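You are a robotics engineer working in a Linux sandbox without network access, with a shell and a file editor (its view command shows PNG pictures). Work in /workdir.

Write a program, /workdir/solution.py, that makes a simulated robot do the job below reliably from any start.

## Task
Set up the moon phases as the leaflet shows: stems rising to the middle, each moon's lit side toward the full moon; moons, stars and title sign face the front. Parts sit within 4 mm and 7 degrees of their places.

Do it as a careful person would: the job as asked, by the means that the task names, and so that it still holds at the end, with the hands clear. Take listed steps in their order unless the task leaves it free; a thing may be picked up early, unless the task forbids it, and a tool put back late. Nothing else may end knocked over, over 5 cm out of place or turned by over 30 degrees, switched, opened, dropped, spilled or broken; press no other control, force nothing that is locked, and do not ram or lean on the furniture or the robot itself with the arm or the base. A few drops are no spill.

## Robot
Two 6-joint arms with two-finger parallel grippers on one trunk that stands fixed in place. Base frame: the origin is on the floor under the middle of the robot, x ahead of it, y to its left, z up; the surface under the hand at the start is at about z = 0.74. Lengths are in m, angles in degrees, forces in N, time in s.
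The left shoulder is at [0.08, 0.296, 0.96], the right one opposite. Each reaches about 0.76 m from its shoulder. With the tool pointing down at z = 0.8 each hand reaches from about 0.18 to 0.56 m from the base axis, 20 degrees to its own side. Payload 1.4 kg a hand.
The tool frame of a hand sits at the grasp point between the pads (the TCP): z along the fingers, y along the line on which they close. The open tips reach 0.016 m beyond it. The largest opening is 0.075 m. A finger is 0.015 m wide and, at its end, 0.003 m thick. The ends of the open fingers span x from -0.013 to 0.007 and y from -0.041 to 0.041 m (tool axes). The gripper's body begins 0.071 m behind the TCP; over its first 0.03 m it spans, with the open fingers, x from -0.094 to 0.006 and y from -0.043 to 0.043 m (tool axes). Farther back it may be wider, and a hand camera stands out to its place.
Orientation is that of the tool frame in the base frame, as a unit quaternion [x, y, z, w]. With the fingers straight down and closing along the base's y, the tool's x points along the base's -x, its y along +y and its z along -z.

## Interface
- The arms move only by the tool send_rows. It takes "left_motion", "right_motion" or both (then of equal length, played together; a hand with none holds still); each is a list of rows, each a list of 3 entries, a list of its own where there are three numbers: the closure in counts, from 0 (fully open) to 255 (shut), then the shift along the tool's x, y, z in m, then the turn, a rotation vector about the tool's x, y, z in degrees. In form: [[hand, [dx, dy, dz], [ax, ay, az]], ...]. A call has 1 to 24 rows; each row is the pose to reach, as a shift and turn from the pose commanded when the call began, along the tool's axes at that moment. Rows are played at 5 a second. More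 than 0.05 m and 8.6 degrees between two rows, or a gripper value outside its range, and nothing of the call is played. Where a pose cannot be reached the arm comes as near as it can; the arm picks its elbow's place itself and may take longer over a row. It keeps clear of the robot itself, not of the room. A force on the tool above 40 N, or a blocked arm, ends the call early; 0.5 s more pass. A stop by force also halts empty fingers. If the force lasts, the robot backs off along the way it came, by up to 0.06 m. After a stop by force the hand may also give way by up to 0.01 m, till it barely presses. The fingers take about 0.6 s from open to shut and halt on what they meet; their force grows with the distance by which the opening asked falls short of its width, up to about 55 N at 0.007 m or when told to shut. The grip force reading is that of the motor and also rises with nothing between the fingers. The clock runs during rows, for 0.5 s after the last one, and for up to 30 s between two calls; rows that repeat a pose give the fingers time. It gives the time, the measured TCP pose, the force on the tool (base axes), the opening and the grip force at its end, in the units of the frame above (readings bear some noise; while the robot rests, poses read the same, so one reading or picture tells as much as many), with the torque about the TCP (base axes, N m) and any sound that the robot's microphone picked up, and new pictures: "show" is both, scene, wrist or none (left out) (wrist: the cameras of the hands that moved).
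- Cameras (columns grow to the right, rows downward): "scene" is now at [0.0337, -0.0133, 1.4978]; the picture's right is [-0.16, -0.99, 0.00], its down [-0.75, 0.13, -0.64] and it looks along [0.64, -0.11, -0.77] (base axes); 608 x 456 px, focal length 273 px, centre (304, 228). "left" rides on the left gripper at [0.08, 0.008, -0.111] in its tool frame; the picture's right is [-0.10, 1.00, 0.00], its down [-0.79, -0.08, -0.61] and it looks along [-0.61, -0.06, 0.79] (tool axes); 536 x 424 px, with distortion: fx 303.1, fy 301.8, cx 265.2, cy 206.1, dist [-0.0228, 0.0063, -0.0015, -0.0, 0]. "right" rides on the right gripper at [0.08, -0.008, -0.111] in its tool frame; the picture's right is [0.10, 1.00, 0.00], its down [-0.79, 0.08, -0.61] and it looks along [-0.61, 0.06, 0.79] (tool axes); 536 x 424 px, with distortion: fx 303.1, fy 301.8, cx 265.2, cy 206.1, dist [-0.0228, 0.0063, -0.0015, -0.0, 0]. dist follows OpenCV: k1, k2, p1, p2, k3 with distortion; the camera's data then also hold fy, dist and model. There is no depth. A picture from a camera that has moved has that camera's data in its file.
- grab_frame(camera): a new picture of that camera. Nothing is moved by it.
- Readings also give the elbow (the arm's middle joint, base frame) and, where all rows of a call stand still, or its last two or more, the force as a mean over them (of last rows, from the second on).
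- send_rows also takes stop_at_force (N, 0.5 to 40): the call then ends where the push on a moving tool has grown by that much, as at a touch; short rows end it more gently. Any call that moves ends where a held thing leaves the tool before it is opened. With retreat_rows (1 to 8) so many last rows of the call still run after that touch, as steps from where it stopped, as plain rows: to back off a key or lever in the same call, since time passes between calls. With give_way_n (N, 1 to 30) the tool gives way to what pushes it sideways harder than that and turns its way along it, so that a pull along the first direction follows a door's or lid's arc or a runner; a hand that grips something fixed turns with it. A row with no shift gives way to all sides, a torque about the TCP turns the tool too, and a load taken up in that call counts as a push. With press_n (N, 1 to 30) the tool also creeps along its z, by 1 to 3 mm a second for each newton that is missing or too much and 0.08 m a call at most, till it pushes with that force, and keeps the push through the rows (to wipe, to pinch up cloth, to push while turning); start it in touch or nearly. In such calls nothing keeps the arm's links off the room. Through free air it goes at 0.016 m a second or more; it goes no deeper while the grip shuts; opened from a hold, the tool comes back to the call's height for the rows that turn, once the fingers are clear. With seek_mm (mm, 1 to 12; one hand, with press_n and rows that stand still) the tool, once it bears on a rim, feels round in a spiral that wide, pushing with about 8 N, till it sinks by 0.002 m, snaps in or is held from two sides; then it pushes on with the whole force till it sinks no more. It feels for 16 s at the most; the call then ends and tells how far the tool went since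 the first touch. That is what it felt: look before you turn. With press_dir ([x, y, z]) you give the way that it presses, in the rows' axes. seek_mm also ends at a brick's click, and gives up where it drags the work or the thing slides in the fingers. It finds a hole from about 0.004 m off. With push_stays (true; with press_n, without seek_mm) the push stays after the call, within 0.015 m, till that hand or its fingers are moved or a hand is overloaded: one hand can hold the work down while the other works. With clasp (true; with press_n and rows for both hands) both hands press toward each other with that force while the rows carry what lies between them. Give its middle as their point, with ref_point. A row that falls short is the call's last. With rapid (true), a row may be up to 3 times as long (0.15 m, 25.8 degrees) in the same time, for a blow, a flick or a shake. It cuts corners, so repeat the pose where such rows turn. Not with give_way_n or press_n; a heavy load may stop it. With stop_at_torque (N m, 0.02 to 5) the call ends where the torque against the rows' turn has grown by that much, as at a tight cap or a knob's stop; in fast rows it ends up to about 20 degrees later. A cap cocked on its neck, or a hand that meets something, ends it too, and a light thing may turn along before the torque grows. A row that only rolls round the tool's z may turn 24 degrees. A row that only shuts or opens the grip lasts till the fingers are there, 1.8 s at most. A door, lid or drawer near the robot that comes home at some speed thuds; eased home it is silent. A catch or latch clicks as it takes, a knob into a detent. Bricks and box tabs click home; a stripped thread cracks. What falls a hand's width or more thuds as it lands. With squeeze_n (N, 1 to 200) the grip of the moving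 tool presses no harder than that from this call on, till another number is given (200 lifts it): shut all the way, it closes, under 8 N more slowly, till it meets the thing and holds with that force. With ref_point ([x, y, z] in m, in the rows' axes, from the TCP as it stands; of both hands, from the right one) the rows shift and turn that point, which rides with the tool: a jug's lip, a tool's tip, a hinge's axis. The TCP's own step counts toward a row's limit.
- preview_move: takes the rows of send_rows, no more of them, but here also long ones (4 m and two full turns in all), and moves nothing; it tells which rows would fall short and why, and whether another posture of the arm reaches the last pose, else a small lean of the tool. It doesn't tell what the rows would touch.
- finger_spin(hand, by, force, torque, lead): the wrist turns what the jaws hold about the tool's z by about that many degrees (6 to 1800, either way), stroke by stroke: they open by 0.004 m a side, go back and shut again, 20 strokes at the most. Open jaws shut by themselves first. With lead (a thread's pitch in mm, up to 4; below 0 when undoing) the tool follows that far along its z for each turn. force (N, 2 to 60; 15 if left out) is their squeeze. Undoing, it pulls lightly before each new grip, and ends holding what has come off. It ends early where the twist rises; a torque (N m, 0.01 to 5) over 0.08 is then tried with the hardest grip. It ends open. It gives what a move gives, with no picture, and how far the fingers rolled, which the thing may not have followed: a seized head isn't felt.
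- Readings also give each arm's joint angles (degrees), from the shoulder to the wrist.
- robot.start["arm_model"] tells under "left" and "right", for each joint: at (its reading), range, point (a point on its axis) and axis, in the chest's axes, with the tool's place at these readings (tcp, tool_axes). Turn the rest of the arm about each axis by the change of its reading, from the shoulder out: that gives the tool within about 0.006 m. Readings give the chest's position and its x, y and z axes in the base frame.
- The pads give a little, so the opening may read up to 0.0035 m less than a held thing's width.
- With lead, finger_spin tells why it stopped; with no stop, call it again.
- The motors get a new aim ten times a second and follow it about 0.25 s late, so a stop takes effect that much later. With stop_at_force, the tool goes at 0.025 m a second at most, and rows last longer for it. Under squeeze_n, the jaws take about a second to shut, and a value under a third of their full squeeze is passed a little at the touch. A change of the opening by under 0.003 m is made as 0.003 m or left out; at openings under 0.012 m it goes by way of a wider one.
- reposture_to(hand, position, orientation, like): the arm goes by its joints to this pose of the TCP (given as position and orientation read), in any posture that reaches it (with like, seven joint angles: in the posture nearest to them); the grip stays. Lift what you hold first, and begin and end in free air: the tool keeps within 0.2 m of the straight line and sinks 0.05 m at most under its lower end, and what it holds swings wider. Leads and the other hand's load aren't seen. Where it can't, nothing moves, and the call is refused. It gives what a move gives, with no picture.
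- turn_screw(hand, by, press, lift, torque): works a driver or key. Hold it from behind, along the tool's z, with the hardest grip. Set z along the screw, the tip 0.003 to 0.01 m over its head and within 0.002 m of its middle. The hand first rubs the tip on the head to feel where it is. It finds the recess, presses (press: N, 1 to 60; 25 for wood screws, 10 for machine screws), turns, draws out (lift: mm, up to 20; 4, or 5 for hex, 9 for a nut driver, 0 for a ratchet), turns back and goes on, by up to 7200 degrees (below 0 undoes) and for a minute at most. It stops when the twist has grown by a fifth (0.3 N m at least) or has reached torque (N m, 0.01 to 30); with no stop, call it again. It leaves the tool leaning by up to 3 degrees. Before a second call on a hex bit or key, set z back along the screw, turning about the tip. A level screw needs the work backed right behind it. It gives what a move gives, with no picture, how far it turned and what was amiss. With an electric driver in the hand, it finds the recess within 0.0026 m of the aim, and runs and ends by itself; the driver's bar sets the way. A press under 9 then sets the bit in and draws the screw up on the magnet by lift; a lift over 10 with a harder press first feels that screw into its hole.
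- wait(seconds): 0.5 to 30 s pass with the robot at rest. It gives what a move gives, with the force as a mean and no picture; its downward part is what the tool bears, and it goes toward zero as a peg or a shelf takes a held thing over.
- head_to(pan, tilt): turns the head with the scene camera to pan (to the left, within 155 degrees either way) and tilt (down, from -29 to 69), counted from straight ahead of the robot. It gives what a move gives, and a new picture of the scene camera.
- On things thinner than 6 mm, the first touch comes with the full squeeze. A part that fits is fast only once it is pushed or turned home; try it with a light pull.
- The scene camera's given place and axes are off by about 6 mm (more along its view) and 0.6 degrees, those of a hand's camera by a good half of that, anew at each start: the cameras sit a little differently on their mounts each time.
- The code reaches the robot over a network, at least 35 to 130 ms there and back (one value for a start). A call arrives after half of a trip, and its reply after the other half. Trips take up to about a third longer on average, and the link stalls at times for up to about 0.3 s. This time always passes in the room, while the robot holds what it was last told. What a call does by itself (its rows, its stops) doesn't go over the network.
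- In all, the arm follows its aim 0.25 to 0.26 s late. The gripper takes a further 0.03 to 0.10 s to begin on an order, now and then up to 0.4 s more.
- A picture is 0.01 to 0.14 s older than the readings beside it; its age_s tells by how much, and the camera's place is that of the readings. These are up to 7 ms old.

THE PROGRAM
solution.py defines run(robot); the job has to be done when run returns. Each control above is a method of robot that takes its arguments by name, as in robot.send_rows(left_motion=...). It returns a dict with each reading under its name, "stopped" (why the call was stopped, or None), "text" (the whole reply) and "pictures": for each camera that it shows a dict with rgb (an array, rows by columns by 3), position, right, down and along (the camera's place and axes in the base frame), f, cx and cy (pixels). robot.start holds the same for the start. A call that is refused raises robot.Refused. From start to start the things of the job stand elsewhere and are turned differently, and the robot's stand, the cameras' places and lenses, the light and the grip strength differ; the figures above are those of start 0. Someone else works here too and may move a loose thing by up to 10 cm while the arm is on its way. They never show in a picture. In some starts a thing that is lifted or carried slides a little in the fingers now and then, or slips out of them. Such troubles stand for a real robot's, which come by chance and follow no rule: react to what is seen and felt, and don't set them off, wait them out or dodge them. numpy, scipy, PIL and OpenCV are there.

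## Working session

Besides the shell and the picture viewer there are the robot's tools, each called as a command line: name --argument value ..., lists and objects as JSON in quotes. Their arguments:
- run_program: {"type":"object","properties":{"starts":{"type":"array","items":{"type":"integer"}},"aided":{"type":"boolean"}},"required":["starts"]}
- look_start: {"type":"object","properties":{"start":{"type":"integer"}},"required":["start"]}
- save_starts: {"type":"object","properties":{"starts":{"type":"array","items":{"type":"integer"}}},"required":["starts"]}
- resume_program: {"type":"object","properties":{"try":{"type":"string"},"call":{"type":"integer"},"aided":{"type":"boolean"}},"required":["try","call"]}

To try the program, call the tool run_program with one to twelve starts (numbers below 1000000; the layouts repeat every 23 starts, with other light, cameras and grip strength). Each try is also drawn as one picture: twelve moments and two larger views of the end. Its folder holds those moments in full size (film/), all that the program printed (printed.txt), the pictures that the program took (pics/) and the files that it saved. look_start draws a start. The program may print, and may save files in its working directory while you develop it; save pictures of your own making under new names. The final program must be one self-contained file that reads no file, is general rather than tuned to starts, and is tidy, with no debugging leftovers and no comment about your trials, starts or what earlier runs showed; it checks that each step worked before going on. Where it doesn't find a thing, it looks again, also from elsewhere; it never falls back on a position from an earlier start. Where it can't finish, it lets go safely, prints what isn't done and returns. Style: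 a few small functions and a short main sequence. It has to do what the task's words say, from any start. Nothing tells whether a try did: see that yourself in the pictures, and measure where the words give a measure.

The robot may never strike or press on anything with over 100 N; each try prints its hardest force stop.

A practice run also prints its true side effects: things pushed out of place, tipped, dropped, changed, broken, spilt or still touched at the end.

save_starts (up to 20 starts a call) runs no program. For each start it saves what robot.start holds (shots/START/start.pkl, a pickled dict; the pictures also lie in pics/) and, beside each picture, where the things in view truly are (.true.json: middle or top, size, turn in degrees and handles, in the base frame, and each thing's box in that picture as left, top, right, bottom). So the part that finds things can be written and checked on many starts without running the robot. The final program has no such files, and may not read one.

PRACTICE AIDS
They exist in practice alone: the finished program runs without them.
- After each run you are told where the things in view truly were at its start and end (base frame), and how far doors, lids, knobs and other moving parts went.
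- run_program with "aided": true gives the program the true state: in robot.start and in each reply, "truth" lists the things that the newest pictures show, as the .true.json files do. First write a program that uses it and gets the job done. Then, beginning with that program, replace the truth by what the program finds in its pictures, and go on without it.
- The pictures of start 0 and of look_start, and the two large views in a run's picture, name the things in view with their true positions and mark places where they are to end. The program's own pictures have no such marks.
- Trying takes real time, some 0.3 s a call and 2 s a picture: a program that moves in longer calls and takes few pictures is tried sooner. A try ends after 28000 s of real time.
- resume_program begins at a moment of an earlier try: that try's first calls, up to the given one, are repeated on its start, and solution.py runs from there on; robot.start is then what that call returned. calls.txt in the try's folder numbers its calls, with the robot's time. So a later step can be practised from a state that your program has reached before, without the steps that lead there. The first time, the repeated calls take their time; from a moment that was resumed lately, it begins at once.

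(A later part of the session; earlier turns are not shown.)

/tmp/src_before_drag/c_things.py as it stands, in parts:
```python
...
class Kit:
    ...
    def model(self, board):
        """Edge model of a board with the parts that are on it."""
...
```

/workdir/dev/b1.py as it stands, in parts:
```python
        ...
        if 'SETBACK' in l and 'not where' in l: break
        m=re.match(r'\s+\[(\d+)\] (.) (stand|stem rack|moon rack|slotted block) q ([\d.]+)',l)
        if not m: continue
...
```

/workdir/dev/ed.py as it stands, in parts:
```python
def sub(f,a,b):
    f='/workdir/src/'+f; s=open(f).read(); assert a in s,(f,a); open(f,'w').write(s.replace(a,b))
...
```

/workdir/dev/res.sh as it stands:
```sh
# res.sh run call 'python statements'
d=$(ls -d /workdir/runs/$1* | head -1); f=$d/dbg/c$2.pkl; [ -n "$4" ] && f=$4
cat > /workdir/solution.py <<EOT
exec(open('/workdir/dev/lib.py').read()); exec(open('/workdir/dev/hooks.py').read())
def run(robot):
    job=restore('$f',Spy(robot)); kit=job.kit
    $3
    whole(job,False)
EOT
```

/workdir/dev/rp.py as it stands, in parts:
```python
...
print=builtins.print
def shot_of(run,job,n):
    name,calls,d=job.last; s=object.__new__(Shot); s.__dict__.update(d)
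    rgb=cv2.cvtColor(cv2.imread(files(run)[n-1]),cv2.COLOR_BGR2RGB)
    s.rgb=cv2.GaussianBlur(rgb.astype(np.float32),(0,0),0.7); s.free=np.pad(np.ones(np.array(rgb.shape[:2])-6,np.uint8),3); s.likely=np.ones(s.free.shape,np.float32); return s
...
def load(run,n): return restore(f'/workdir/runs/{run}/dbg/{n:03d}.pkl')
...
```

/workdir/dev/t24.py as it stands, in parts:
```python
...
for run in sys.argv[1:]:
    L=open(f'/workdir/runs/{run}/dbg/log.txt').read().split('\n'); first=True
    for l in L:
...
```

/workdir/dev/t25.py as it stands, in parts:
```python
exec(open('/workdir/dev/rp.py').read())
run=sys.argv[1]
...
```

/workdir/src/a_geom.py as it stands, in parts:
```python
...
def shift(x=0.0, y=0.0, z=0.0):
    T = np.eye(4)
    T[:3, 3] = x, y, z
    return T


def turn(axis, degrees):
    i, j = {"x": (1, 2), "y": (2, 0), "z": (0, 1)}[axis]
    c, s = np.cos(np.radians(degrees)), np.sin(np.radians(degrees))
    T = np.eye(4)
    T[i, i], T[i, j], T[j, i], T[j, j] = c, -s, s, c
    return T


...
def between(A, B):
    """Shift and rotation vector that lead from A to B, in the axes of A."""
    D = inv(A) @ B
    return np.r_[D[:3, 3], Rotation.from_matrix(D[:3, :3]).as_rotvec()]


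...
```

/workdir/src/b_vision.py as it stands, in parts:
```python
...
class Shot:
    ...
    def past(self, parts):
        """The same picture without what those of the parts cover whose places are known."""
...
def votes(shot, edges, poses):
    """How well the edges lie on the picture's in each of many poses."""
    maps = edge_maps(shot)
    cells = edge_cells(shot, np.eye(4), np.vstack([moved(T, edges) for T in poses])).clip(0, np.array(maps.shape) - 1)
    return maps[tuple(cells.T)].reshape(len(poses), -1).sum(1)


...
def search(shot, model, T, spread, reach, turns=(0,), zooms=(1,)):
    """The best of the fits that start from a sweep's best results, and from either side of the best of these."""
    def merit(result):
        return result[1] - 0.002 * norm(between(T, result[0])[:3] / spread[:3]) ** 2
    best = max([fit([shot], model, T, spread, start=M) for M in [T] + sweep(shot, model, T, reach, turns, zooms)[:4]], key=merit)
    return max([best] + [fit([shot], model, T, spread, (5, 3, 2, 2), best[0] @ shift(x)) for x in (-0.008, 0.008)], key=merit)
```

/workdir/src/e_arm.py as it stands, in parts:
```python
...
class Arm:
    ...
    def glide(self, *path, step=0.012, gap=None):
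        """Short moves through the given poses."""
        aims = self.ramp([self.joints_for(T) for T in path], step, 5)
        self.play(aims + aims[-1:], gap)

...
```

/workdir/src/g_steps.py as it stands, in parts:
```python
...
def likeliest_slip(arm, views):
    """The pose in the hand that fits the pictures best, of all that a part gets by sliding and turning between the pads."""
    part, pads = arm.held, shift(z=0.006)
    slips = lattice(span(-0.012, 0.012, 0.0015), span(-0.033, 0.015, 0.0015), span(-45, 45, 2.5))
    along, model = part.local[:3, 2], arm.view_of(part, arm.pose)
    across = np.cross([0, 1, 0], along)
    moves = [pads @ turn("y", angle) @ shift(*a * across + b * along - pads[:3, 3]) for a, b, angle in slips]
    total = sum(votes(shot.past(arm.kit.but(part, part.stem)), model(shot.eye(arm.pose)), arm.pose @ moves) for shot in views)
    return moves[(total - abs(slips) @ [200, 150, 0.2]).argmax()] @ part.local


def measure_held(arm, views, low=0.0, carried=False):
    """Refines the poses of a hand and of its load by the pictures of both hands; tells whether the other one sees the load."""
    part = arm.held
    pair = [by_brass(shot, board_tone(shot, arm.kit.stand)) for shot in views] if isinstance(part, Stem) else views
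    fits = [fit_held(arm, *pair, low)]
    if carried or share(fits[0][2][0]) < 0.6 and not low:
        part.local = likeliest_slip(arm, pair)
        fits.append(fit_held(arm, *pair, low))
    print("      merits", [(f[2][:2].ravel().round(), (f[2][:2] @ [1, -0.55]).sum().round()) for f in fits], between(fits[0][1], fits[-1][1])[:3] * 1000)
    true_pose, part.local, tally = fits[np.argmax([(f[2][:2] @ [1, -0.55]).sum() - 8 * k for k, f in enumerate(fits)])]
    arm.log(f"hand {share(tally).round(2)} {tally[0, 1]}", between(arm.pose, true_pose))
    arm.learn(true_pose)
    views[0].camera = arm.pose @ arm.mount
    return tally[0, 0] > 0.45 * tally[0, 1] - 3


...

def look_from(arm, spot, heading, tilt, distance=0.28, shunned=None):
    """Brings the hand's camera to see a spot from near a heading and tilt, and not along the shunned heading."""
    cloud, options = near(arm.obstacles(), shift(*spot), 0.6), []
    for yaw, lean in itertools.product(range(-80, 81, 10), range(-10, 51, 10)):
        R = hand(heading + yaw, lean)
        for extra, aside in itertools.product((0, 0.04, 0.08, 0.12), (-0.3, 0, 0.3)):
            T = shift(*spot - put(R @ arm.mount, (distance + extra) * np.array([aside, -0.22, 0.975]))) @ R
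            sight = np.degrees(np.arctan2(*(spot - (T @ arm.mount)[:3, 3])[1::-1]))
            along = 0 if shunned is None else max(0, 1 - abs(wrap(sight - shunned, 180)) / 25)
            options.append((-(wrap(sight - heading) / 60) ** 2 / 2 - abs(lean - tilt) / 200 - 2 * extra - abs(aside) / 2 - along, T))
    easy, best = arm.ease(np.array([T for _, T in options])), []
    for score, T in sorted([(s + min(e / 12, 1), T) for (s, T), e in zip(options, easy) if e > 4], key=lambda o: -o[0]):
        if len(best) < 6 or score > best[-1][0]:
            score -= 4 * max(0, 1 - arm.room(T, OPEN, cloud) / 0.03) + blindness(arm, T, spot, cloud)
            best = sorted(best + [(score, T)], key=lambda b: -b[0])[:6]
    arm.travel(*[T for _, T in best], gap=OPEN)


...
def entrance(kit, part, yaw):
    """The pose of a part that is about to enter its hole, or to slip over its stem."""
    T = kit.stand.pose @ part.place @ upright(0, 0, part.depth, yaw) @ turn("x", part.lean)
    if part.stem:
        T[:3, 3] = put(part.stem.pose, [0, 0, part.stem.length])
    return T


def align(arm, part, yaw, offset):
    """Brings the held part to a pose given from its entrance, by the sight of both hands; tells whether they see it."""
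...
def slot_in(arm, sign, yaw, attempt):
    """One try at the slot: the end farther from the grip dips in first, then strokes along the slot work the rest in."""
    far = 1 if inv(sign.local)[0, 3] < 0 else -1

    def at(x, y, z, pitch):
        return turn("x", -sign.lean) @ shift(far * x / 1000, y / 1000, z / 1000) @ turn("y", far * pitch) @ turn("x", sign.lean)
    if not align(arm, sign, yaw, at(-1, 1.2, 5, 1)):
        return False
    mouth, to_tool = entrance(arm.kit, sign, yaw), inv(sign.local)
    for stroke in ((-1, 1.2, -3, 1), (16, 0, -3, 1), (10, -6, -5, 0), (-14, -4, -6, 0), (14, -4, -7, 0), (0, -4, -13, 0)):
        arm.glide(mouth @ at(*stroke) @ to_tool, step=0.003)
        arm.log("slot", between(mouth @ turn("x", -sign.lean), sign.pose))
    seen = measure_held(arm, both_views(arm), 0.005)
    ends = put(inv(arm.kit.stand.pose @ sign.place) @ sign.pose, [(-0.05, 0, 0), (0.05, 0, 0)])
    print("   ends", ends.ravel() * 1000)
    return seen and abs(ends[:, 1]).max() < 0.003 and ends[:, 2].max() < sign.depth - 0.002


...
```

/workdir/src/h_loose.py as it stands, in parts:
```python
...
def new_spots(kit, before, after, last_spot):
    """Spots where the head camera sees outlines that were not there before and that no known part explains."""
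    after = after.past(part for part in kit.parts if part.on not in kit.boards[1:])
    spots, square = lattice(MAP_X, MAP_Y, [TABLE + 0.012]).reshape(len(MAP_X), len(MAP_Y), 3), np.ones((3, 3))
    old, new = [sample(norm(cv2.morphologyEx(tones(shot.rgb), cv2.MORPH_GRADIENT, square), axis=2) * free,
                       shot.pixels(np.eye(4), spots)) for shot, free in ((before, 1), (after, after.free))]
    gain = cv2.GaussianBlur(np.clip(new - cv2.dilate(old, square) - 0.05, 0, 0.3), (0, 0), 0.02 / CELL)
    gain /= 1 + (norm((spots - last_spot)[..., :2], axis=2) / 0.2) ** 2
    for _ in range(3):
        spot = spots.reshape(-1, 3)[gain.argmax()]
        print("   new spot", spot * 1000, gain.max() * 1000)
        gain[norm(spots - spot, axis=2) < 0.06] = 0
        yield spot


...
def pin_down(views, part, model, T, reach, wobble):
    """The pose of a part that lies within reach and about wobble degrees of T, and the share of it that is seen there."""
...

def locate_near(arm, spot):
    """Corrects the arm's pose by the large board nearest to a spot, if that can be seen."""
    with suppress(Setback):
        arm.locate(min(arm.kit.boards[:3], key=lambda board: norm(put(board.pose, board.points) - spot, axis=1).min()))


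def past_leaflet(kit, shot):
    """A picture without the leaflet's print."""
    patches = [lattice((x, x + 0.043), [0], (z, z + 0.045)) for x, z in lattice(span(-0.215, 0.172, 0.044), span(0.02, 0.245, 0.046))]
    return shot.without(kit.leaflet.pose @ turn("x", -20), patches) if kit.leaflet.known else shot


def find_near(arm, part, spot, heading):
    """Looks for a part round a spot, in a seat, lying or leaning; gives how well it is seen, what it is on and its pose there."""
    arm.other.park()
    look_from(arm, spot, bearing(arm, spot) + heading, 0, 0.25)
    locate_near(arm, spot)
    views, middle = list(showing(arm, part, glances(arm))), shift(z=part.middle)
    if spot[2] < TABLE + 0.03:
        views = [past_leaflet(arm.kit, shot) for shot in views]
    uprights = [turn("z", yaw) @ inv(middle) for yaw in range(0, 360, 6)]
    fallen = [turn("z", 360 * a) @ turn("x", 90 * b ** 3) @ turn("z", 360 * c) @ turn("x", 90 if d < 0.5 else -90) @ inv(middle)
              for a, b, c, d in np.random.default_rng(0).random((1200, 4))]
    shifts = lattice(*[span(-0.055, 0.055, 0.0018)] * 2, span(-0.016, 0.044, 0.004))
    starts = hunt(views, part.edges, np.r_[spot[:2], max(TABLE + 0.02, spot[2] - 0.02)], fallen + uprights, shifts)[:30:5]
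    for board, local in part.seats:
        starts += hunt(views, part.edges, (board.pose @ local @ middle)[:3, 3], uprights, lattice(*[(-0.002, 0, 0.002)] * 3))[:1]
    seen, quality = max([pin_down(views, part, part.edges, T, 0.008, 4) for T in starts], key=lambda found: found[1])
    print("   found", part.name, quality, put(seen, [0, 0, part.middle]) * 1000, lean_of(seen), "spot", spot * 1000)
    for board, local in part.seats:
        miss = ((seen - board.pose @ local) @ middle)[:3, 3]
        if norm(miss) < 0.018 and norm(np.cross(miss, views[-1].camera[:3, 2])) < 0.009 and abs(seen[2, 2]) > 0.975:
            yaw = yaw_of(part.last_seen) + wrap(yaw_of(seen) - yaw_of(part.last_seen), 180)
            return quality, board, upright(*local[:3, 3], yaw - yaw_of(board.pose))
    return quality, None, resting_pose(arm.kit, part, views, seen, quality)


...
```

View /workdir/v/a.png

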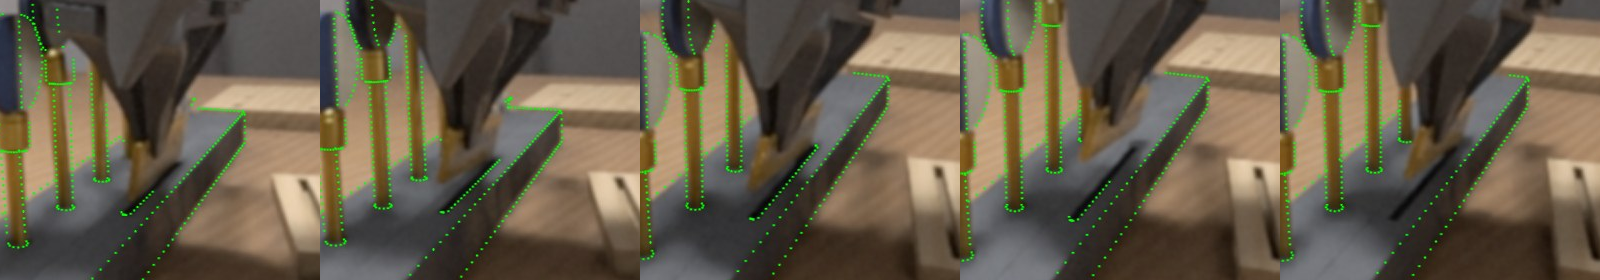

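```bash
cd /workdir && cat dev/ed.py && rm -rf /tmp/src_ctx && cp -r src /tmp/src_ctx && cat > /tmp/e4.py <<'E'
exec(open('/workdir/dev/ed.py').read())
sub('g_steps', '''    moves = [pads @ turn("y", angle) @ shift(*a * across + b * along - pads[:3, 3]) for a, b, angle in slips]
    total = sum(votes(shot.past(arm.kit.but(part, part.stem)), model(shot.eye(arm.pose)), arm.pose @ moves) for shot in views)
    return moves[(total - abs(slips) @ [200, 150, 0.2]).argmax()] @ part.local''',
'''    moves = [pads @ turn("y", angle) @ shift(*a * across + b * along - pads[:3, 3]) for a, b, angle in slips]
    gripped = cdist((inv(moves @ part.local) @ pads)[:, :3, 3], part.points).min(1) < 0.009
    total = sum(votes(shot.past(arm.kit.but(part, part.stem)), model(shot.eye(arm.pose)), arm.pose @ moves) for shot in views)
    return moves[((total - abs(slips) @ [200, 150, 0.2]) * gripped).argmax()] @ part.local''')
sub('g_steps', '''.sum() - 8 * k for k, f''', '''.sum() - 14 * k for k, f''')
sub('g_steps', '''    if not align(arm, sign, yaw, at(-1, 1.2, 5, 1)):
        return False
    mouth, to_tool = entrance(arm.kit, sign, yaw), inv(sign.local)
    for stroke in ((-1, 1.2, -3, 1), (16, 0, -3, 1), (10, -6, -5, 0), (-14, -4, -6, 0), (14, -4, -7, 0), (0, -4, -13, 0)):
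        arm.glide(mouth @ at(*stroke) @ to_tool, step=0.003)
        arm.log("slot", between(mouth @ turn("x", -sign.lean), sign.pose))
''', '''
    def stroke(*goal):
        mouth = entrance(arm.kit, sign, yaw)
        arm.glide(mouth @ at(*goal) @ inv(sign.local), step=0.003)
        arm.log("slot", between(mouth @ turn("x", -sign.lean), sign.pose))
        return 1000 * between(mouth @ turn("x", -sign.lean), sign.pose)[1:3]
    behind = (1, 0, 2)[attempt % 3]
    if not align(arm, sign, yaw, at(-1, behind, 5, 1)):
        return False
    stroke(-1, behind, -3, 1)
    stroke(16, 0, -3, 1)
    for along, pull in ((10, 6), (-12, 9), (12, 12), (-12, 15), (12, 18)):
        behind, height = stroke(along, -pull, -5, 0)
        if height < -1.5 or behind < -3:
            break
    for along, down in ((-14, 6), (14, 7), (0, 13)):
        stroke(along, -1 - pull / 2, -down, 0)
''')
E
python /tmp/e4.py; grep -n "^inv\|inv =\|import" src/a_geom.py; ls runs/060_start12/dbg/c*.pkl | tr '\n' ' '; grep -n "PART.*title" runs/048_start18/dbg/log.txt runs/059_start{21,22,3}/dbg/log.txt runs/048_start26/dbg/log.txt
```

```text
def sub(f,a,b):
    f='/workdir/src/'+f; s=open(f).read(); assert a in s,(f,a); open(f,'w').write(s.replace(a,b))
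def cut(f,a,b,new):
    f='/workdir/src/'+f; s=open(f).read(); i=s.index(a); j=s.index(b,i) if b else len(s); open(f,'w').write(s[:i]+new+s[j:])
7:import itertools
8:from contextlib import suppress
10:import cv2
11:import numpy as np
12:from numpy.linalg import inv, norm
13:from scipy.optimize import linear_sum_assignment
14:from scipy.sparse import coo_matrix
15:from scipy.sparse.csgraph import dijkstra
16:from scipy.spatial import ConvexHull
17:from scipy.spatial.distance import cdist
18:from scipy.spatial.transform import Rotation
runs/060_start12/dbg/c0.pkl runs/060_start12/dbg/c1024.pkl runs/060_start12/dbg/c1095.pkl runs/060_start12/dbg/c1166.pkl runs/060_start12/dbg/c1285.pkl runs/060_start12/dbg/c1308.pkl runs/060_start12/dbg/c1361.pkl runs/060_start12/dbg/c1431.pkl runs/060_start12/dbg/c1483.pkl runs/060_start12/dbg/c1561.pkl runs/060_start12/dbg/c165.pkl runs/060_start12/dbg/c231.pkl runs/060_start12/dbg/c285.pkl runs/060_start12/dbg/c29.pkl runs/060_start12/dbg/c347.pkl runs/060_start12/dbg/c419.pkl runs/060_start12/dbg/c475.pkl runs/060_start12/dbg/c552.pkl runs/060_start12/dbg/c592.pkl runs/060_start12/dbg/c669.pkl runs/060_start12/dbg/c739.pkl runs/060_start12/dbg/c967.pkl runs/060_start12/dbg/c97.pkl runs/048_start18/dbg/log.txt:872:PART 972 16 title sign
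runs/059_start21/dbg/log.txt:884:PART 1065 16 title sign
runs/059_start22/dbg/log.txt:983:PART 1335 16 title sign
runs/059_start3/dbg/log.txt:957:PART 1182 16 title sign
runs/048_start26/dbg/log.txt:997:PART 1065 16 title signTraceback (most recent call last):
  File "/tmp/e4.py", line 2, in <module>
    sub('g_steps', '''    moves = [pads @ turn("y", angle) @ shift(*a * across + b * along - pads[:3, 3]) for a, b, angle in slips]
    ~~~^^^^^^^^^^^^^^^^^^^^^^^^^^^^^^^^^^^^^^^^^^^^^^^^^^^^^^^^^^^^^^^^^^^^^^^^^^^^^^^^^^^^^^^^^^^^^^^^^^^^^^^^^^^^^^^^^^^^^^^^^^^^
        total = sum(votes(shot.past(arm.kit.but(part, part.stem)), model(shot.eye(arm.pose)), arm.pose @ moves) for shot in views)
        ^^^^^^^^^^^^^^^^^^^^^^^^^^^^^^^^^^^^^^^^^^^^^^^^^^^^^^^^^^^^^^^^^^^^^^^^^^^^^^^^^^^^^^^^^^^^^^^^^^^^^^^^^^^^^^^^^^^^^^^^^^
    ...<3 lines>...
        total = sum(votes(shot.past(arm.kit.but(part, part.stem)), model(shot.eye(arm.pose)), arm.pose @ moves) for shot in views)
        ^^^^^^^^^^^^^^^^^^^^^^^^^^^^^^^^^^^^^^^^^^^^^^^^^^^^^^^^^^^^^^^^^^^^^^^^^^^^^^^^^^^^^^^^^^^^^^^^^^^^^^^^^^^^^^^^^^^^^^^^^^
        return moves[((total - abs(slips) @ [200, 150, 0.2]) * gripped).argmax()] @ part.local''')
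        ^^^^^^^^^^^^^^^^^^^^^^^^^^^^^^^^^^^^^^^^^^^^^^^^^^^^^^^^^^^^^^^^^^^^^^^^^^^^^^^^^^^^^^^^^^
  File "<string>", line 2, in sub
FileNotFoundError: [Errno 2] No such file or directory: '/workdir/src/g_steps'
```

```bash
cd /workdir && sed -i "s/sub('g_steps'/sub('g_steps.py'/" /tmp/e4.py && python /tmp/e4.py && sed -n '/^def fit(/,/^def votes/p;/^def hunt/,/^def /p;/^def find_edges/,/^def /p' src/b_vision.py; cat dev/lib.py
```

```text
def find_edges(shot, T, edges, reach):
    """For each model point the picture's edge next to it: its pixel, normal and weight, and what is in view."""
    at, along, across = edge_pixels(shot, T, edges)
    offsets = span(-reach - 1.5, reach + 1.5, 0.5)
    strip = at[:, None] + offsets[:, None] * across[:, None]
    profile = sum(sample(shot.rgb, strip + k * along[:, None]) for k in (-1.2, 0, 1.2)) / 3
    slope = norm((profile[:, 4:] - profile[:, :-4]) / (profile.mean(1, keepdims=True) + 12), axis=2) / 2
    offsets, middle = offsets[3:-3], slope[:, 1:-1]
    peaks = (middle >= slope[:, :-2]) & (middle > slope[:, 2:]) & (sample(shot.likely, strip[:, 3:-3]) > 0.5)
    merit = peaks * np.minimum(middle, 0.25) * np.exp(-(offsets / reach) ** 2)
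    rows, best = np.arange(len(edges)), merit.argmax(1)
    a, b, c = (slope[rows, best + k] for k in range(3))
    offset = offsets[best] + np.clip(0.25 * (a - c) / np.minimum(a - 2 * b + c, -1e-9), -0.5, 0.5)
    in_view = sample(shot.free, at[:, None])[:, 0] > 0
    weight = in_view * (merit.max(1) > 0) * np.clip((b - 0.025) / 0.06, 0, 1)
    return at + offset[:, None] * across, across, weight, in_view


def adjust(terms, spread, x, expected=0, reaches=(8, 5, 3, 2, 2)):
def fit(views, model, T, spread, reaches=(8, 5, 3, 2, 2), start=None, least=16):
    """Refines the pose T of a model in some pictures; also gives the share of it that lies on edges."""
    terms = [(shot, model, lambda x: T @ nudge(x)) for shot in views]
    x, tally = adjust(terms, spread, between(T, T if start is None else start), 0, reaches)
    return T @ nudge(x), share(tally.sum(0), least)


def edge_maps(shot):
    """For eight directions, how much each pixel speaks for or against an edge."""
    log = np.log(cv2.GaussianBlur(shot.rgb, (0, 0), 1.0) + 12)
    gx, gy = cv2.Sobel(log, -1, 1, 0) / 8, cv2.Sobel(log, -1, 0, 1) / 8
    maps = np.stack([norm(gx * np.cos(a) + gy * np.sin(a), axis=2) for a in np.arange(8, dtype=np.float32) * np.pi / 8])
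    maps = np.clip(maps - 0.7 * np.roll(maps, 4, 0), 0, 0.07) / 0.07 * shot.likely - 0.3
    return np.stack([cv2.dilate(m, np.ones((3, 3))) for m in maps]) * shot.free


def edge_cells(shot, T, edges):
    """Where edge points fall in the edge maps: direction, row and column."""
    at, _, across = edge_pixels(shot, T, edges)
    return np.c_[(np.arctan2(across[:, 1], across[:, 0]) * 8 / np.pi).round() % 8, at[:, ::-1].round()].astype(int)


def votes(shot, edges, poses):
def hunt(views, model, centre, attitudes, shifts):
    """Tries a model about a centre in each attitude with all shifts; gives the best pose for each, the best first."""
    offsets = [(shot.pixels(shift(*centre), shifts) - shot.pixels(np.eye(4), centre)).round().astype(int) for shot in views]
    reach, results = min(abs(np.array(offsets)).max(), 110), []
    sliders = [slider(shot, reach) for shot in views]
    cells = [(offset.clip(-reach, reach) + reach) @ [1, 2 * reach + 1] for offset in offsets]
    for attitude in attitudes:
        T, total = shift(*centre) @ attitude, 0
        for shot, slid, cell in zip(views, sliders, cells):
            eye = shot.eye(T)
            edges = model(eye)
            broadside = norm(np.cross(edges[:, 3:], eye / norm(eye)), axis=1)
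            total += slid(T, edges[np.diff(np.cumsum(broadside).round(), prepend=0) > 0])[0].take(cell)
        results.append((total.max(), shift(*shifts[total.argmax()]) @ T))
    return [T for _, T in sorted(results, key=lambda r: -r[0])]


def search(shot, model, T, spread, reach, turns=(0,), zooms=(1,)):
import glob,sys,pickle
sys.path.insert(0,'/workdir/dev')
for f in sorted(glob.glob('/workdir/src/*.py')): exec(compile(open(f).read(),f,'exec'))
from mont import mont
np.set_printoptions(suppress=True,precision=2,linewidth=160)
def canvas(s,z=1,g=0.7):
    im=cv2.cvtColor((255*(s.rgb/255.)**g).astype(np.uint8),cv2.COLOR_RGB2BGR); im[s.free==0]=im[s.free==0]*0.7
    return cv2.resize(im,None,fx=z,fy=z,interpolation=cv2.INTER_CUBIC)
def draw(im,s,T,E,z=1,col=(0,255,0)):
    for u in s.pixels(T,E[:,:3]):
        if abs(u).max()<2000: cv2.circle(im,tuple(((u+0.5)*z*16-8).astype(int)),9,col,-1,cv2.LINE_AA,4)
    return im
```

```bash
cd /workdir && cat > /tmp/e5.py <<'E'
exec(open('/workdir/dev/ed.py').read())
sub('h_loose.py', '''def find_near(arm, part, spot, heading):''', '''def chance(views, part, T):
    """The share of a part's outline that also finds edges just beyond the part, as it does along any long straight edge."""
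    steps = np.diag(1.3 * np.ptp(part.points, axis=0))[::2]
    return max(fit(views, part.edges, T @ shift(*step), [0.001] * 3 + [1] * 3, (3, 2), least=30 * len(views))[1] for step in (*steps, *-steps))


def find_near(arm, part, spot, heading):''')
sub('h_loose.py', '''    seen, quality = max([pin_down(views, part, part.edges, T, 0.008, 4) for T in starts], key=lambda found: found[1])
''', '''    finds = [pin_down(views, part, part.edges, T, 0.008, 4) for T in starts]
    seen, quality = max([(T, q - max(0, chance(views, part, T) - 0.3)) for T, q in finds], key=lambda found: found[1])
''')
sub('h_loose.py', '''    after = after.past(part for part in kit.parts if part.on not in kit.boards[1:])''', '''    after = past_leaflet(kit, after.past(part for part in kit.parts if part.on not in kit.boards[1:]))''')
E
python /tmp/e5.py; grep -n " found " runs/059_start{21,3,22,12}/dbg/log.txt | sed 's/  */ /g' | cut -c1-130 | head -40; grep -B1 " found " runs/059_start21/dbg/log.txt | head
```

```text
runs/059_start21/dbg/log.txt:217: found 72 mm stem 0.8358974358974359 [302.21 -20.18 742.18] 88.50096644359535
runs/059_start21/dbg/log.txt:656: found crescent moon 0.9070270637597293 [519.22 90. 749.86] 91.15794770166433
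runs/059_start21/dbg/log.txt:766: found star 0.8024588938009635 [352.42 163.49 805.53] 1.963762033163912
runs/059_start3/dbg/log.txt:57: found 116 mm stem 0.7719221416272615 [ 533.74 -215.49 741.55] 90.75822930320062
runs/059_start3/dbg/log.txt:705: found crescent moon 0.8124453810836738 [443.97 187.2 747.68] 90.75973690039292
runs/059_start3/dbg/log.txt:832: found star 0.7327989681746608 [444.7 29.91 740.11] 89.68477190537182
runs/059_start22/dbg/log.txt:234: found 72 mm stem 0.4625602135291466 [ 505.45 -127.67 798.51] 168.35344212193075
runs/059_start22/dbg/log.txt:236: found 72 mm stem 0.7757429074018429 [ 508.16 -126.46 803.36] 5.415619942554971
runs/059_start22/dbg/log.txt:622: found half moon 0.739775041433481 [455.83 276.85 750.42] 81.79601428233457
runs/059_start22/dbg/log.txt:891: found star 0.7133162638862726 [ 514.05 -286.07 754.77] 90.54572935231009
runs/059_start22/dbg/log.txt:907: found star 0.7570046100419822 [ 500.33 -254.95 758.98] 90.06603822212838
runs/059_start22/dbg/log.txt:923: found star 0.717373579966871 [ 489.54 -229.98 758.59] 90.02899737549528
runs/059_start22/dbg/log.txt:939: found star 0.7269748123666099 [ 465.26 -213.1 760.18] 88.68328272643626
runs/059_start22/dbg/log.txt:955: found star 0.6809077597703541 [ 449.89 -190.83 746.12] 88.42479167803434
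runs/059_start22/dbg/log.txt:972: found star 0.6208713374187037 [ 436.05 -162.17 741.58] 89.97106892055645
runs/059_start22/dbg/log.txt:1130: found star 0.5284105936686198 [ 412.08 -159. 736.15] 93.02330675827656
runs/059_start22/dbg/log.txt:1133: found star 0.5644729841435814 [ 408.94 -159.59 743.57] 85.9175161965151
runs/059_start22/dbg/log.txt:1149: found star 0.5505454009061033 [ 389.8 -144.34 741.42] 88.77102097305371
runs/059_start12/dbg/log.txt:228: found 72 mm stem 0.5230769230769231 [ 636.27 -123.18 739.82] 91.25144269943665
runs/059_start12/dbg/log.txt:231: found 72 mm stem 0.125 [463.39 -81.9 806.18] 2.192401583023667
runs/059_start12/dbg/log.txt:234: found 72 mm stem 0.5124147072816506 [645.83 740.34 784.34] 84.45242388258038
runs/059_start12/dbg/log.txt:237: found 72 mm stem 0.0 [ 514.05 -673.71 812. ] 61.96329404669177
runs/059_start12/dbg/log.txt:240: found 72 mm stem 0.5435897435897435 [ 634.46 -125.94 741.37] 91.01847889344745
runs/059_start12/dbg/log.txt:257: found 72 mm stem 0.5229418436686198 [ 632.9 -125.39 746.21] 89.97546133050828
runs/059_start12/dbg/log.txt:260: found 72 mm stem 0.6048014127291166 [ 635.45 -124.28 744.78] 90.18640735623467
runs/059_start12/dbg/log.txt:506: found gibbous moon 0.7882364349365234 [274.81 328.49 790.07] 8.689786372486383
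runs/059_start12/dbg/log.txt:625: found half moon 0.552845304839465 [646.05 -76.82 747.8 ] 113.52999753270655
runs/059_start12/dbg/log.txt:642: found half moon 0.5629700676339572 [ 649.84 -117.19 752.19] 79.16290638979527
runs/059_start12/dbg/log.txt:659: found half moon 0.5525385602634756 [ 696.06 -101.29 792.79] 78.26590113509346
runs/059_start12/dbg/log.txt:726: found half moon 0.536512459138311 [ 693.2 -100.71 786.13] 85.45113461499844
runs/059_start12/dbg/log.txt:729: found half moon 0.5841527773639349 [703.27 -96.99 780.59] 87.62685822900906
runs/059_start12/dbg/log.txt:799: found half moon 0.6454649971915292 [ 706.56 -105.15 783.4 ] 81.90744253926586
runs/059_start12/dbg/log.txt:857: found half moon 0.592771674751805 [ 716.91 -109.39 777.21] 91.98591637753866
runs/059_start12/dbg/log.txt:924: found half moon 0.5296868233293189 [720.97 -95.56 768.7 ] 82.55583656028737
runs/059_start12/dbg/log.txt:927: found half moon 0.5494222929983428 [724.15 -49.74 765.35] 105.90905367155798
runs/059_start12/dbg/log.txt:930: found half moon 0.5554424113097507 [718.85 -53.65 770.38] 88.6184943361457
runs/059_start12/dbg/log.txt:954: found star 0.728563001078944 [ 412.27 -423.48 797.52] 1.5588592765885265
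runs/059_start12/dbg/log.txt:1032: found half moon 0.6268865278550795 [724.57 -46.11 775.55] 97.12662702382673
runs/059_start12/dbg/log.txt:1075: found title sign 0.8102206988812468 [272.24 79.43 756.02] 1.1893457072682625
runs/059_start12/dbg/log.txt:1248: found half moon 0.6273009247250028 [718.81 -42.81 778.58] 91.72639639389237
  [72] r stand q 0.88 [ 1.3  2.6 -4.8  0.9  0.   0.1]
   found 72 mm stem 0.8358974358974359 [302.21 -20.18 742.18] 88.50096644359535
--
  [229] l stand q 0.74 [-1.1  0.4  0.8 -0.7 -0.   0.4]
   found crescent moon 0.9070270637597293 [519.22  90.   749.86] 91.15794770166433
--
  [273] l stand q 0.85 [ 0.8  0.5  0.  -0.2  0.1  0.2]
   found star 0.8024588938009635 [352.42 163.49 805.53] 1.963762033163912
```

```bash
cd /workdir && cat > dev/t26.py <<'E'
exec(open('/workdir/dev/rp.py').read())
import re
def replay(run,line):
    L=open(f'/workdir/runs/{run}/dbg/log.txt').read().split('\n')
    i=line-1; k=i
    while not L[k].startswith('PART'): k-=1
    idx=int(L[k].split()[2]); n=int(re.search(r'\[(\d+)\]',L[i-1]).group(1))
    at=np.array([float(v) for v in re.search(r'\[([^\]]*)\]',L[i]).group(1).split()])/1000
    nxt=[int(m.group(1)) for l in L[i:] for m in [re.match(r'  \[(\d+)\]',l)] if m][0]
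    views=[]
    for m in range(n+1,min(nxt,n+4)):
        j=load(run,m); views.append(shot_of(run,j,m))
    arm=[a for a in j.arms if a.name==j.last[0]][0]; part=j.kit.parts[idx]
    g=globals(); g['look_from']=lambda *a,**k:None; g['locate_near']=lambda *a:None; g['glances']=lambda a:views; arm.other.park=lambda:None
    out=[]
    def ch(v,p,T,_c=CH):
        c=_c(v,p,T); out.append(round(c,2)); return c
    g['chance']=ch; g['print']=lambda *a:out.append(a) if 'found' in a[0] else None
    find_near(arm,part,np.r_[at[:2],max(at[2]-0.02,0.752)],0)
    builtins.print(run,line,re.sub(' +',' ',L[i])[:60],'->',round(out[-1][2],2),out[-1][3].round(),out[:-1])
CH=chance
for run,lines in (('060_start12',(6,21,24,114)),('059_start21',(217,656,766)),('059_start3',(57,705,832)),('059_start22',(622,891,972,1133)),('059_start12',(228,260,506,1075))):
    for l in lines: replay(run,l)
E
time python dev/t26.py 2>&1 | tail -22 | sed 's/np.float64//g'
```

```text
Traceback (most recent call last):
  File "/workdir/dev/t26.py", line 23, in <module>
    for l in lines: replay(run,l)
                    ~~~~~~^^^^^^^
  File "/workdir/dev/t26.py", line 19, in replay
    find_near(arm,part,np.r_[at[:2],max(at[2]-0.02,0.752)],0)
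    ~~~~~~~~~^^^^^^^^^^^^^^^^^^^^^^^^^^^^^^^^^^^^^^^^^^^^^^^^
  File "<string>", line 128, in find_near
KeyError: 'truth'
real	0m12.412s
user	0m11.101s
sys	0m0.294s
```

```bash
cd /workdir && sed -n '120,200p' dev/hooks.py
```

```text
    if p and i in G['drop'] and sys._getframe(2).f_code.co_name=='insert' and sys._getframe(1).f_code.co_name=='travel':
        k=max(1,int(G['drop'].pop(i)*len(aims))); _play(self,aims[:k]); p.lose(); _play(self,[self.aim]*5,self.opening+0.006)
        raise Setback(f'dev drop of {p.name} from {(p.last_seen[:3,3]*1000).round()}')
    return _play(self,aims,gap)
Arm.play=play
_find_near=find_near
def find_near(arm,part,*a):
    n=G['n']; r=_find_near(arm,part,*a); key={Stem:'stem',Moon:part.name,Star:'star',Sign:'sign'}[type(part)]
    for t in G['truth'].get(arm.name,[]):
        if key in t['name'] and 'rack' not in t['name'] and t['tilt']>8: print('      TRUE',t['name'],np.array(t['centre'])*1000,t['tilt'])
    return r
def _why(self,way,width,cloud,load):
    legs=[(i+k,a+(b-a)*k) for i,(a,b) in enumerate(zip(way,way[1:])) for k in span(0,1,0.1)]
    c,t,T=min(((clearance(tool_pose(self.side,q),width,cloud,load),t,tool_pose(self.side,q)) for t,q in legs),key=lambda x:x[0])
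    names={'fix':np.vstack(FIXTURES),'hand':put(self.other.pose,np.vstack(finger_corners(self.other.opening)+[BODY_POINTS]))}
    names.update({p.name:put(p.pose,p.points) for p in self.kit.boards+self.kit.parts+[self.kit.leaflet] if p.known and p is not self.held})
    return 'clear %.3f at %.1f arms %.3f'%(c,t,min(arm_gap((self.side,tool_pose(self.side,q)),(self.other.side,self.other.pose)) for t,q in legs))+' '+min(names,key=lambda n:clearance(T,width,names[n],load))+' in '+sys._getframe(2).f_code.co_name
Arm.why=_why

def true_error(kit,p):
    seen=sum([v for k,v in G['truth'].items() if k[-1]!='0' or p.on is kit.stand],[]) if G.get('truth') else []
    st=[t for t in seen if t['name']=='slate stand']
    key={Stem:'stem',Moon:p.name,Star:'star',Sign:'sign'}[type(p)]
    c=[t for t in seen if key in t['name'] and 'rack' not in t['name']]
    if not st or not c: return ''
    S=upright(*st[0]['centre'][:2],TABLE,st[0]['yaw'])
    mid={Stem:lambda:p.length/2,Moon:lambda:0.0295,Star:lambda:0.028,Sign:lambda:0.014}[type(p)]()
    mine=put(inv(kit.stand.pose)@p.pose,[0,0,mid]); t=min(c,key=lambda t:norm(put(inv(S),t['centre'])-mine))
    return f"TRUE {p.name} {((put(inv(S),t['centre'])-mine)*1000).round(1)} tilt {t['tilt']} vs {lean_of(p.pose):.1f}"
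_measure_held=measure_held
def measure_held(arm,*a,**k):
    r=_measure_held(arm,*a,**k); t=true_error(arm.kit,arm.held)
    if t: print('     ',t)
    return r

def adopt(robot):
    r=Spy(robot); o=r.wait(seconds=0.5); o['pictures']={n:r.grab_frame(camera=n)['pictures'][n] for n in ('left','right')}; r.start=o
    job=G['job']=Job(r)
    for p in job.kit.parts: p.on,p.local=job.kit.stand,p.place; p.seats=[(job.kit.stand,p.place)]
    job.survey(); job.calibrate(); job.first_sight=job.survey(); dump(f'c{G["calls"]}'); return job
```

```bash
cd /workdir && sed -i 's/^    find_near(arm,part/    _find_near(arm,part/' dev/t26.py && time python dev/t26.py 2>&1 | tail -22 | sed 's/np.float64//g'
```

```text
060_start12 6  found half moon 0.738984317314334 [643.68 -63.07 750.91] 10 -> 0.51 [655. -74. 739.] [(0.46), (0.5), (0.37), (0.56), (0.47), (0.38), (0.0), (0.07)]
060_start12 21  found half moon 0.6092451640537807 [ 658.22 -114.67 743.65] -> 0.47 [ 649. -119.  753.] [(0.44), (0.42), (0.09), (0.49), (0.48), (0.51), (0.0), (0.02)]
060_start12 24  found half moon 0.6210422321241729 [652.52 -38.12 747.9 ] 4 -> 0.51 [654. -73. 747.] [(0.44), (0.43), (0.4), (0.34), (0.29), (0.44), (0.0), (0.06)]
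060_start12 114  found half moon 0.6445997486943784 [ 661.83 -116.7 749.22]  -> 0.5 [ 661. -104.  750.] [(0.52), (0.5), (0.26), (0.27), (0.61), (0.56), (0.0), (0.05)]
059_start21 217  found 72 mm stem 0.8358974358974359 [302.21 -20.18 742.18]  -> 0.81 [302. -20. 742.] [(0.34), (0.34), (0.34), (0.35), (0.36), (0.34), (0.0), (0.0)]
059_start21 656  found crescent moon 0.9070270637597293 [519.22 90. 749.86]  -> 0.91 [519.  90. 749.] [(0.07), (0.08), (0.09), (0.07), (0.08), (0.08), (0.05), (0.1)]
059_start21 766  found star 0.8024588938009635 [352.42 163.49 805.53] 1.9637 -> 0.8 [352. 164. 807.] [(0.19), (0.16), (0.14), (0.3), (0.14), (0.28), (0.0), (0.16)]
059_start3 57  found 116 mm stem 0.7719221416272615 [ 533.74 -215.49 741.5 -> 0.75 [ 533. -216.  743.] [(0.36), (0.37), (0.33), (0.35), (0.19), (0.29), (0.0), (0.0)]
059_start3 705  found crescent moon 0.8124453810836738 [443.97 187.2 747.68 -> 0.8 [445. 187. 747.] [(0.11), (0.11), (0.11), (0.13), (0.13), (0.12), (0.11), (0.0)]
059_start3 832  found star 0.7327989681746608 [444.7 29.91 740.11] 89.68477 -> 0.74 [445.  30. 739.] [(0.12), (0.11), (0.15), (0.12), (0.12), (0.12), (0.12), (0.0)]
059_start22 622  found half moon 0.739775041433481 [455.83 276.85 750.42] 81 -> 0.71 [455. 277. 748.] [(0.05), (0.05), (0.07), (0.08), (0.06), (0.08), (0.08), (0.11)]
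059_start22 891  found star 0.7133162638862726 [ 514.05 -286.07 754.77] 90.5 -> 0.68 [ 515. -286.  753.] [(0.21), (0.18), (0.19), (0.22), (0.12), (0.19), (0.17), (0.16)]
059_start22 972  found star 0.6208713374187037 [ 436.05 -162.17 741.58] 89.9 -> 0.61 [ 436. -162.  742.] [(0.25), (0.21), (0.24), (0.2), (0.24), (0.25), (0.04), (0.29)]
059_start22 1133  found star 0.5644729841435814 [ 408.94 -159.59 743.57] 85.9 -> 0.58 [ 410. -159.  741.] [(0.21), (0.2), (0.2), (0.21), (0.17), (0.21), (0.11), (0.23)]
059_start12 228  found 72 mm stem 0.5230769230769231 [ 636.27 -123.18 739.82 -> 0.55 [ 639. -122.  738.] [(0.29), (0.3), (0.27), (0.3), (0.26), (0.33), (0.0), (0.0)]
059_start12 260  found 72 mm stem 0.6048014127291166 [ 635.45 -124.28 744.78 -> 0.59 [ 639. -123.  741.] [(0.41), (0.42), (0.41), (0.41), (0.28), (0.26), (0.0), (0.0)]
059_start12 506  found gibbous moon 0.7882364349365234 [274.81 328.49 790.07 -> 0.79 [275. 328. 790.] [(0.08), (0.12), (0.09), (0.07), (0.1), (0.09), (0.19), (0.0)]
059_start12 1075  found title sign 0.8102206988812468 [272.24 79.43 756.02] 1 -> 0.82 [272.  79. 756.] [(0.29), (0.25), (0.31), (0.3), (0.3), (0.19), (0.15), (0.05)]
real	3m58.431s
user	3m41.233s
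sys	0m1.395s
```

```bash
cd /workdir && cat > /tmp/e6.py <<'E'
exec(open('/workdir/dev/ed.py').read())
sub('h_loose.py','np.diag(1.3 * np.ptp(part.points, axis=0))[::2]','np.diag(1.3 * np.ptp(part.points, axis=0).clip(0.02))[::2]')
sub('h_loose.py','chance(views, part, T) - 0.3)','chance(views, part, T) - 0.2)')
E
python /tmp/e6.py; sed -i "s/^for run,lines in .*/for run,lines in (('060_start12',(6,24)),('059_start21',(217,)),('059_start3',(57,)),('059_start12',(228,260))):/" dev/t26.py; python dev/t26.py 2>&1 | tail -22 | sed 's/np.float64//g'; bash dev/res.sh 060_start12 739 "G['only']=[16]; kit.moons[3].lose() if kit.moons[3].known else None; job.set_part(kit.sign); check(job); finish(); return"; cat solution.py
```

```text
060_start12 6  found half moon 0.738984317314334 [643.68 -63.07 750.91] 10 -> 0.41 [655. -74. 739.] [(0.46), (0.5), (0.37), (0.56), (0.47), (0.38), (0.0), (0.07)]
060_start12 24  found half moon 0.6210422321241729 [652.52 -38.12 747.9 ] 4 -> 0.42 [654. -73. 747.] [(0.44), (0.43), (0.4), (0.34), (0.29), (0.44), (0.0), (0.06)]
059_start21 217  found 72 mm stem 0.8358974358974359 [302.21 -20.18 742.18]  -> 0.85 [302. -20. 742.] [(0.0), (0.0), (0.0), (0.0), (0.0), (0.0), (0.0), (0.0)]
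059_start3 57  found 116 mm stem 0.7719221416272615 [ 533.74 -215.49 741.5 -> 0.75 [ 533. -216.  743.] [(0.0), (0.0), (0.0), (0.0), (0.0), (0.0), (0.0), (0.0)]
059_start12 228  found 72 mm stem 0.5230769230769231 [ 636.27 -123.18 739.82 -> 0.55 [ 639. -122.  738.] [(0.0), (0.2), (0.0), (0.0), (0.0), (0.0), (0.0), (0.0)]
059_start12 260  found 72 mm stem 0.6048014127291166 [ 635.45 -124.28 744.78 -> 0.61 [ 636. -124.  744.] [(0.0), (0.0), (0.0), (0.0), (0.0), (0.0), (0.0), (0.0)]
exec(open('/workdir/dev/lib.py').read()); exec(open('/workdir/dev/hooks.py').read())
def run(robot):
    job=restore('/workdir/runs/060_start12/dbg/c739.pkl',Spy(robot)); kit=job.kit
    G['only']=[16]; kit.moons[3].lose() if kit.moons[3].known else None; job.set_part(kit.sign); check(job); finish(); return
    whole(job,False)
```

resume_program --try "060_start12" --call 1566

```text
start 12: the program ran to its end; ended at 2360 s after 42 calls; force stops 0; side effects: none; picture: runs/061_start12/film.png
truly, at the start (base frame, m): slate stand middle [0.565, -0.044, 0.753], turned 89.0 degrees; shortest stem middle [0.361, -0.404, 0.769], turned 100.0 degrees; crescent moon middle [0.329, 0.261, 0.783], turned -87.0 degrees; short stem middle [0.415, -0.338, 0.78], turned 100.0 degrees; half moon middle [0.446, 0.322, 0.783], turned 93.0 degrees; tall stem middle [0.499, -0.435, 0.791], turned 100.0 degrees; gibbous moon middle [0.265, 0.328, 0.783], turned -87.0 degrees; tallest stem middle [0.489, -0.381, 0.802], turned 100.0 degrees; full moon middle [0.385, 0.334, 0.783], turned -87.0 degrees; tall stem middle [0.435, -0.447, 0.791], turned 100.0 degrees; gibbous moon middle [0.389, 0.254, 0.783], turned 93.0 degrees; short stem middle [0.479, -0.327, 0.78], turned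 100.0 degrees; half moon middle [0.269, 0.248, 0.783], turned 93.0 degrees; shortest stem middle [0.351, -0.35, 0.769], turned 100.0 degrees; crescent moon middle [0.325, 0.341, 0.783], turned -87.0 degrees; star pin middle [0.371, -0.458, 0.772], turned -80.0 degrees
truly, at the end (base frame, m):
```

```bash
cd /workdir && grep -v "stand q\|block q" runs/061_start12/dbg/log.txt | sed 's/np.float64//g; s/array//g; s/  */ /g' | cut -c1-120
```

```text
PART 0 16 title sign
title sign right 0.004 tilt 0 [-0.02 -0. 0.03] 0 0.8433561839988264
 [2] r grasp [-0.1 2.8 27.3 -0.1 -0.5 -0.3]
 [3] r grasp [-0.7 -0.5 0.1 0.2 0.2 0.4]
 opening 0.0033
 [4] r in hand [-0.6 -0.1 -0.5 0.7 0.2 0. ]
 place 0
 merits [(([ 95., 116., 53., 55.]), (54.0)), (([ 57., 119., 58., 91.]), (-0.0))] [-0.58 -1. -5.74]
 [7] r hand [0.82 0.96 0.41] 116.0 [ 0.2 0.1 0.2 0.1 -0.5 -0.1]
 [7] r align [-1.5 -7.3 16.6 -0.4 0.2 0.3]
 merits [(([105., 126., 49., 53.]), (55.0))] [0. 0. 0.]
 [9] r hand [0.83 0.92 0.41] 126.0 [-0. -0. -0.2 -0. -0. -0. ]
 [9] r align [ 0.5 -0.6 -0.5 -0.3 0.3 -0.1]
 [9] r slot [-1. 0. -3. 11.6 1.1 0.1]
 [9] r slot [ 0.9 0.8 -1.9 12.3 2.7 0.5]
 [9] r slot [-0.8 -0.4 -2.3 12.7 2.4 0.6]
 [9] r slot [-3. -1.5 -2.8 12. -1.3 0. ]
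 [9] r slot [ 0.3 1.3 -4.3 13.4 1.5 0.6]
 [9] r slot [-2.4 -0.2 -4.4 12.5 0.9 0.4]
 merits [(([45., 63., 54., 55.]), (34.0))] [-0. 0. 0.]
 [11] r hand [0.72 0.98 0.45] 63.0 [ 0.8 0. -0.6 -0.1 -0.1 -0.2]
 ends [-49.71 0.29 4.5 50.29 0.36 4.9 ]
 [13] r stands [ 0.1 -0.2 -0.4 -0.2 0. -0.1]
```

```bash
cd /workdir && bash dev/res.sh 060_start12 739 "import inspect; exec(inspect.getsource(slot_in).replace('(1, 0, 2)','(3.5, 0, 2)'),globals()); kit.moons[3].lose() if kit.moons[3].known else None; job.set_part(kit.sign); finish(); return"
```

```text
(no output)
```

resume_program --try "060_start12" --call 1566

```text
start 12: the program ran to its end; ended at 2388 s after 57 calls; force stops 0; side effects: none; picture: runs/062_start12/film.png
truly, at the start (base frame, m): slate stand middle [0.565, -0.044, 0.753], turned 89.0 degrees; shortest stem middle [0.361, -0.404, 0.769], turned 100.0 degrees; crescent moon middle [0.329, 0.261, 0.783], turned -87.0 degrees; short stem middle [0.415, -0.338, 0.78], turned 100.0 degrees; half moon middle [0.446, 0.322, 0.783], turned 93.0 degrees; tall stem middle [0.499, -0.435, 0.791], turned 100.0 degrees; gibbous moon middle [0.265, 0.328, 0.783], turned -87.0 degrees; tallest stem middle [0.489, -0.381, 0.802], turned 100.0 degrees; full moon middle [0.385, 0.334, 0.783], turned -87.0 degrees; tall stem middle [0.435, -0.447, 0.791], turned 100.0 degrees; gibbous moon middle [0.389, 0.254, 0.783], turned 93.0 degrees; short stem middle [0.479, -0.327, 0.78], turned 100.0 degrees; half moon middle [0.269, 0.248, 0.783], turned 93.0 degrees; shortest stem middle [0.351, -0.35, 0.769], turned 100.0 degrees; crescent moon middle [0.325, 0.341, 0.783], turned -87.0 degrees; star pin middle [0.371, -0.458, 0.772],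 turned -80.0 degrees
truly, at the end (base frame, m): slate stand middle [0.434, -0.033, 0.753], turned -79.0 degrees; shortest stem middle [0.473, -0.178, 0.773], turned 127.0 degrees; crescent moon middle [0.473, -0.176, 0.815], turned 101.0 degrees; short stem middle [0.463, -0.129, 0.784], turned -98.0 degrees; half moon middle [0.669, 0.064, 0.761], turned 159.0 degrees; tall stem middle [0.434, 0.017, 0.795], turned 152.0 degrees; gibbous moon middle [0.453, -0.079, 0.859], turned 102.0 degrees; tallest stem middle [0.445, -0.033, 0.806], turned 140.0 degrees; full moon middle [0.448, -0.037, 0.881], turned 101.0 degrees; tall stem middle [0.453, -0.08, 0.795], turned 130.0 degrees; gibbous moon middle [0.434, 0.017, 0.858], turned -79.0 degrees; short stem middle [0.424, 0.066, 0.784], turned 144.0 degrees; half moon middle [0.424, 0.065, 0.837], turned -78.0 degrees; shortest stem middle [0.414, 0.115, 0.773], turned 97.0 degrees; crescent moon middle [0.414, 0.113, 0.815], turned -77.0 degrees; star pin middle [0.482, -0.223, 0.776], turned -78.0 degrees
```

```bash
cd /workdir && grep -v "stand q\|block q" runs/062_start12/dbg/log.txt | sed 's/np.float64//g; s/array//g; s/  */ /g' | cut -c1-120 | tail -n +7
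```

```text
 place 0
 merits [(([ 90., 119., 49., 56.]), (43.0)), (([ 75., 126., 61., 92.]), (16.0))] [-0.55 -0.45 -5.97]
 [7] r hand [0.76 0.88 0.41] 119.0 [ 0.2 0.1 -0.4 -0.1 -0.1 -0.1]
 [7] r align [-1.6 -9.2 17.3 -2. -0.9 -0.3]
 merits [(([ 71., 117., 47., 53.]), (25.0))] [ 0. -0. 0.]
 [9] r hand [0.61 0.89 0.49] 117.0 [ 0.7 0.2 -0.3 0.3 0.5 0.2]
 [9] r align [-0.7 -0.2 -3.8 2.3 -3.5 -0.6]
 merits [(([ 75., 118., 42., 54.]), (23.0))] [ 0. -0. 0.]
 [11] r hand [0.64 0.78 0.48] 118.0 [ 1.4 0.7 -2.2 0.3 -0.4 0. ]
 [11] r align [ 1.9 -1. 4.7 -0. 1.2 0.1]
 merits [(([ 85., 118., 46., 53.]), (37.0))] [ 0. -0. 0.]
 [13] r hand [0.72 0.87 0.57] 118.0 [ 0.2 0.1 -0.3 -0. 0. -0. ]
 [13] r align [-0.3 0.5 -1.4 -0.2 3.5 0.1]
 merits [(([ 76., 118., 51., 55.]), (32.0))] [ 0. -0. -0.]
 [15] r hand [0.65 0.93 0.53] 118.0 [ 0.1 0.1 -0.1 -0. 0. -0. ]
 [15] r align [-1. -0.3 -2.7 -0.7 2.1 -0.1]
 [15] r slot [-1.2 3.7 0.1 12.1 1. -0.1]
 [15] r slot [ 3.3 5.3 -1.6 13. 3. 0.3]
 [15] r slot [ 2.2 3.8 -1. 13.5 2.2 0.2]
 [15] r slot [-5.1 -0.6 1.9 13.6 -0.8 -0.3]
 [15] r slot [-0.6 1.6 -0.9 14.6 1.9 0.3]
 [15] r slot [-4.2 -3.2 -1.5 14. -0.5 -0.7]
 [15] r slot [-4.5 -2.6 -1.6 13.2 -1.2 -0.5]
 [15] r slot [-0.2 -0.1 -5.4 13.7 2.3 -0.1]
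 [15] r slot [-2.6 -1.4 -5. 13.2 1.3 -0. ]
 merits [(([32., 53., 53., 55.]), (26.0))] [0. 0. 0.]
 [17] r hand [0.6 0.96 0.59] 53.0 [ 0.1 0. -0.2 -0. 0. -0. ]
 ends [-49.94 0.47 3.94 50.05 -0.67 3.75]
 [19] r stands [-0.1 0.2 -0.3 0.3 0.1 -1. ]
```

```bash
cd /workdir && bash dev/res.sh 059_start12 827 "G['only']=[10]"
```

```text
(no output)
```

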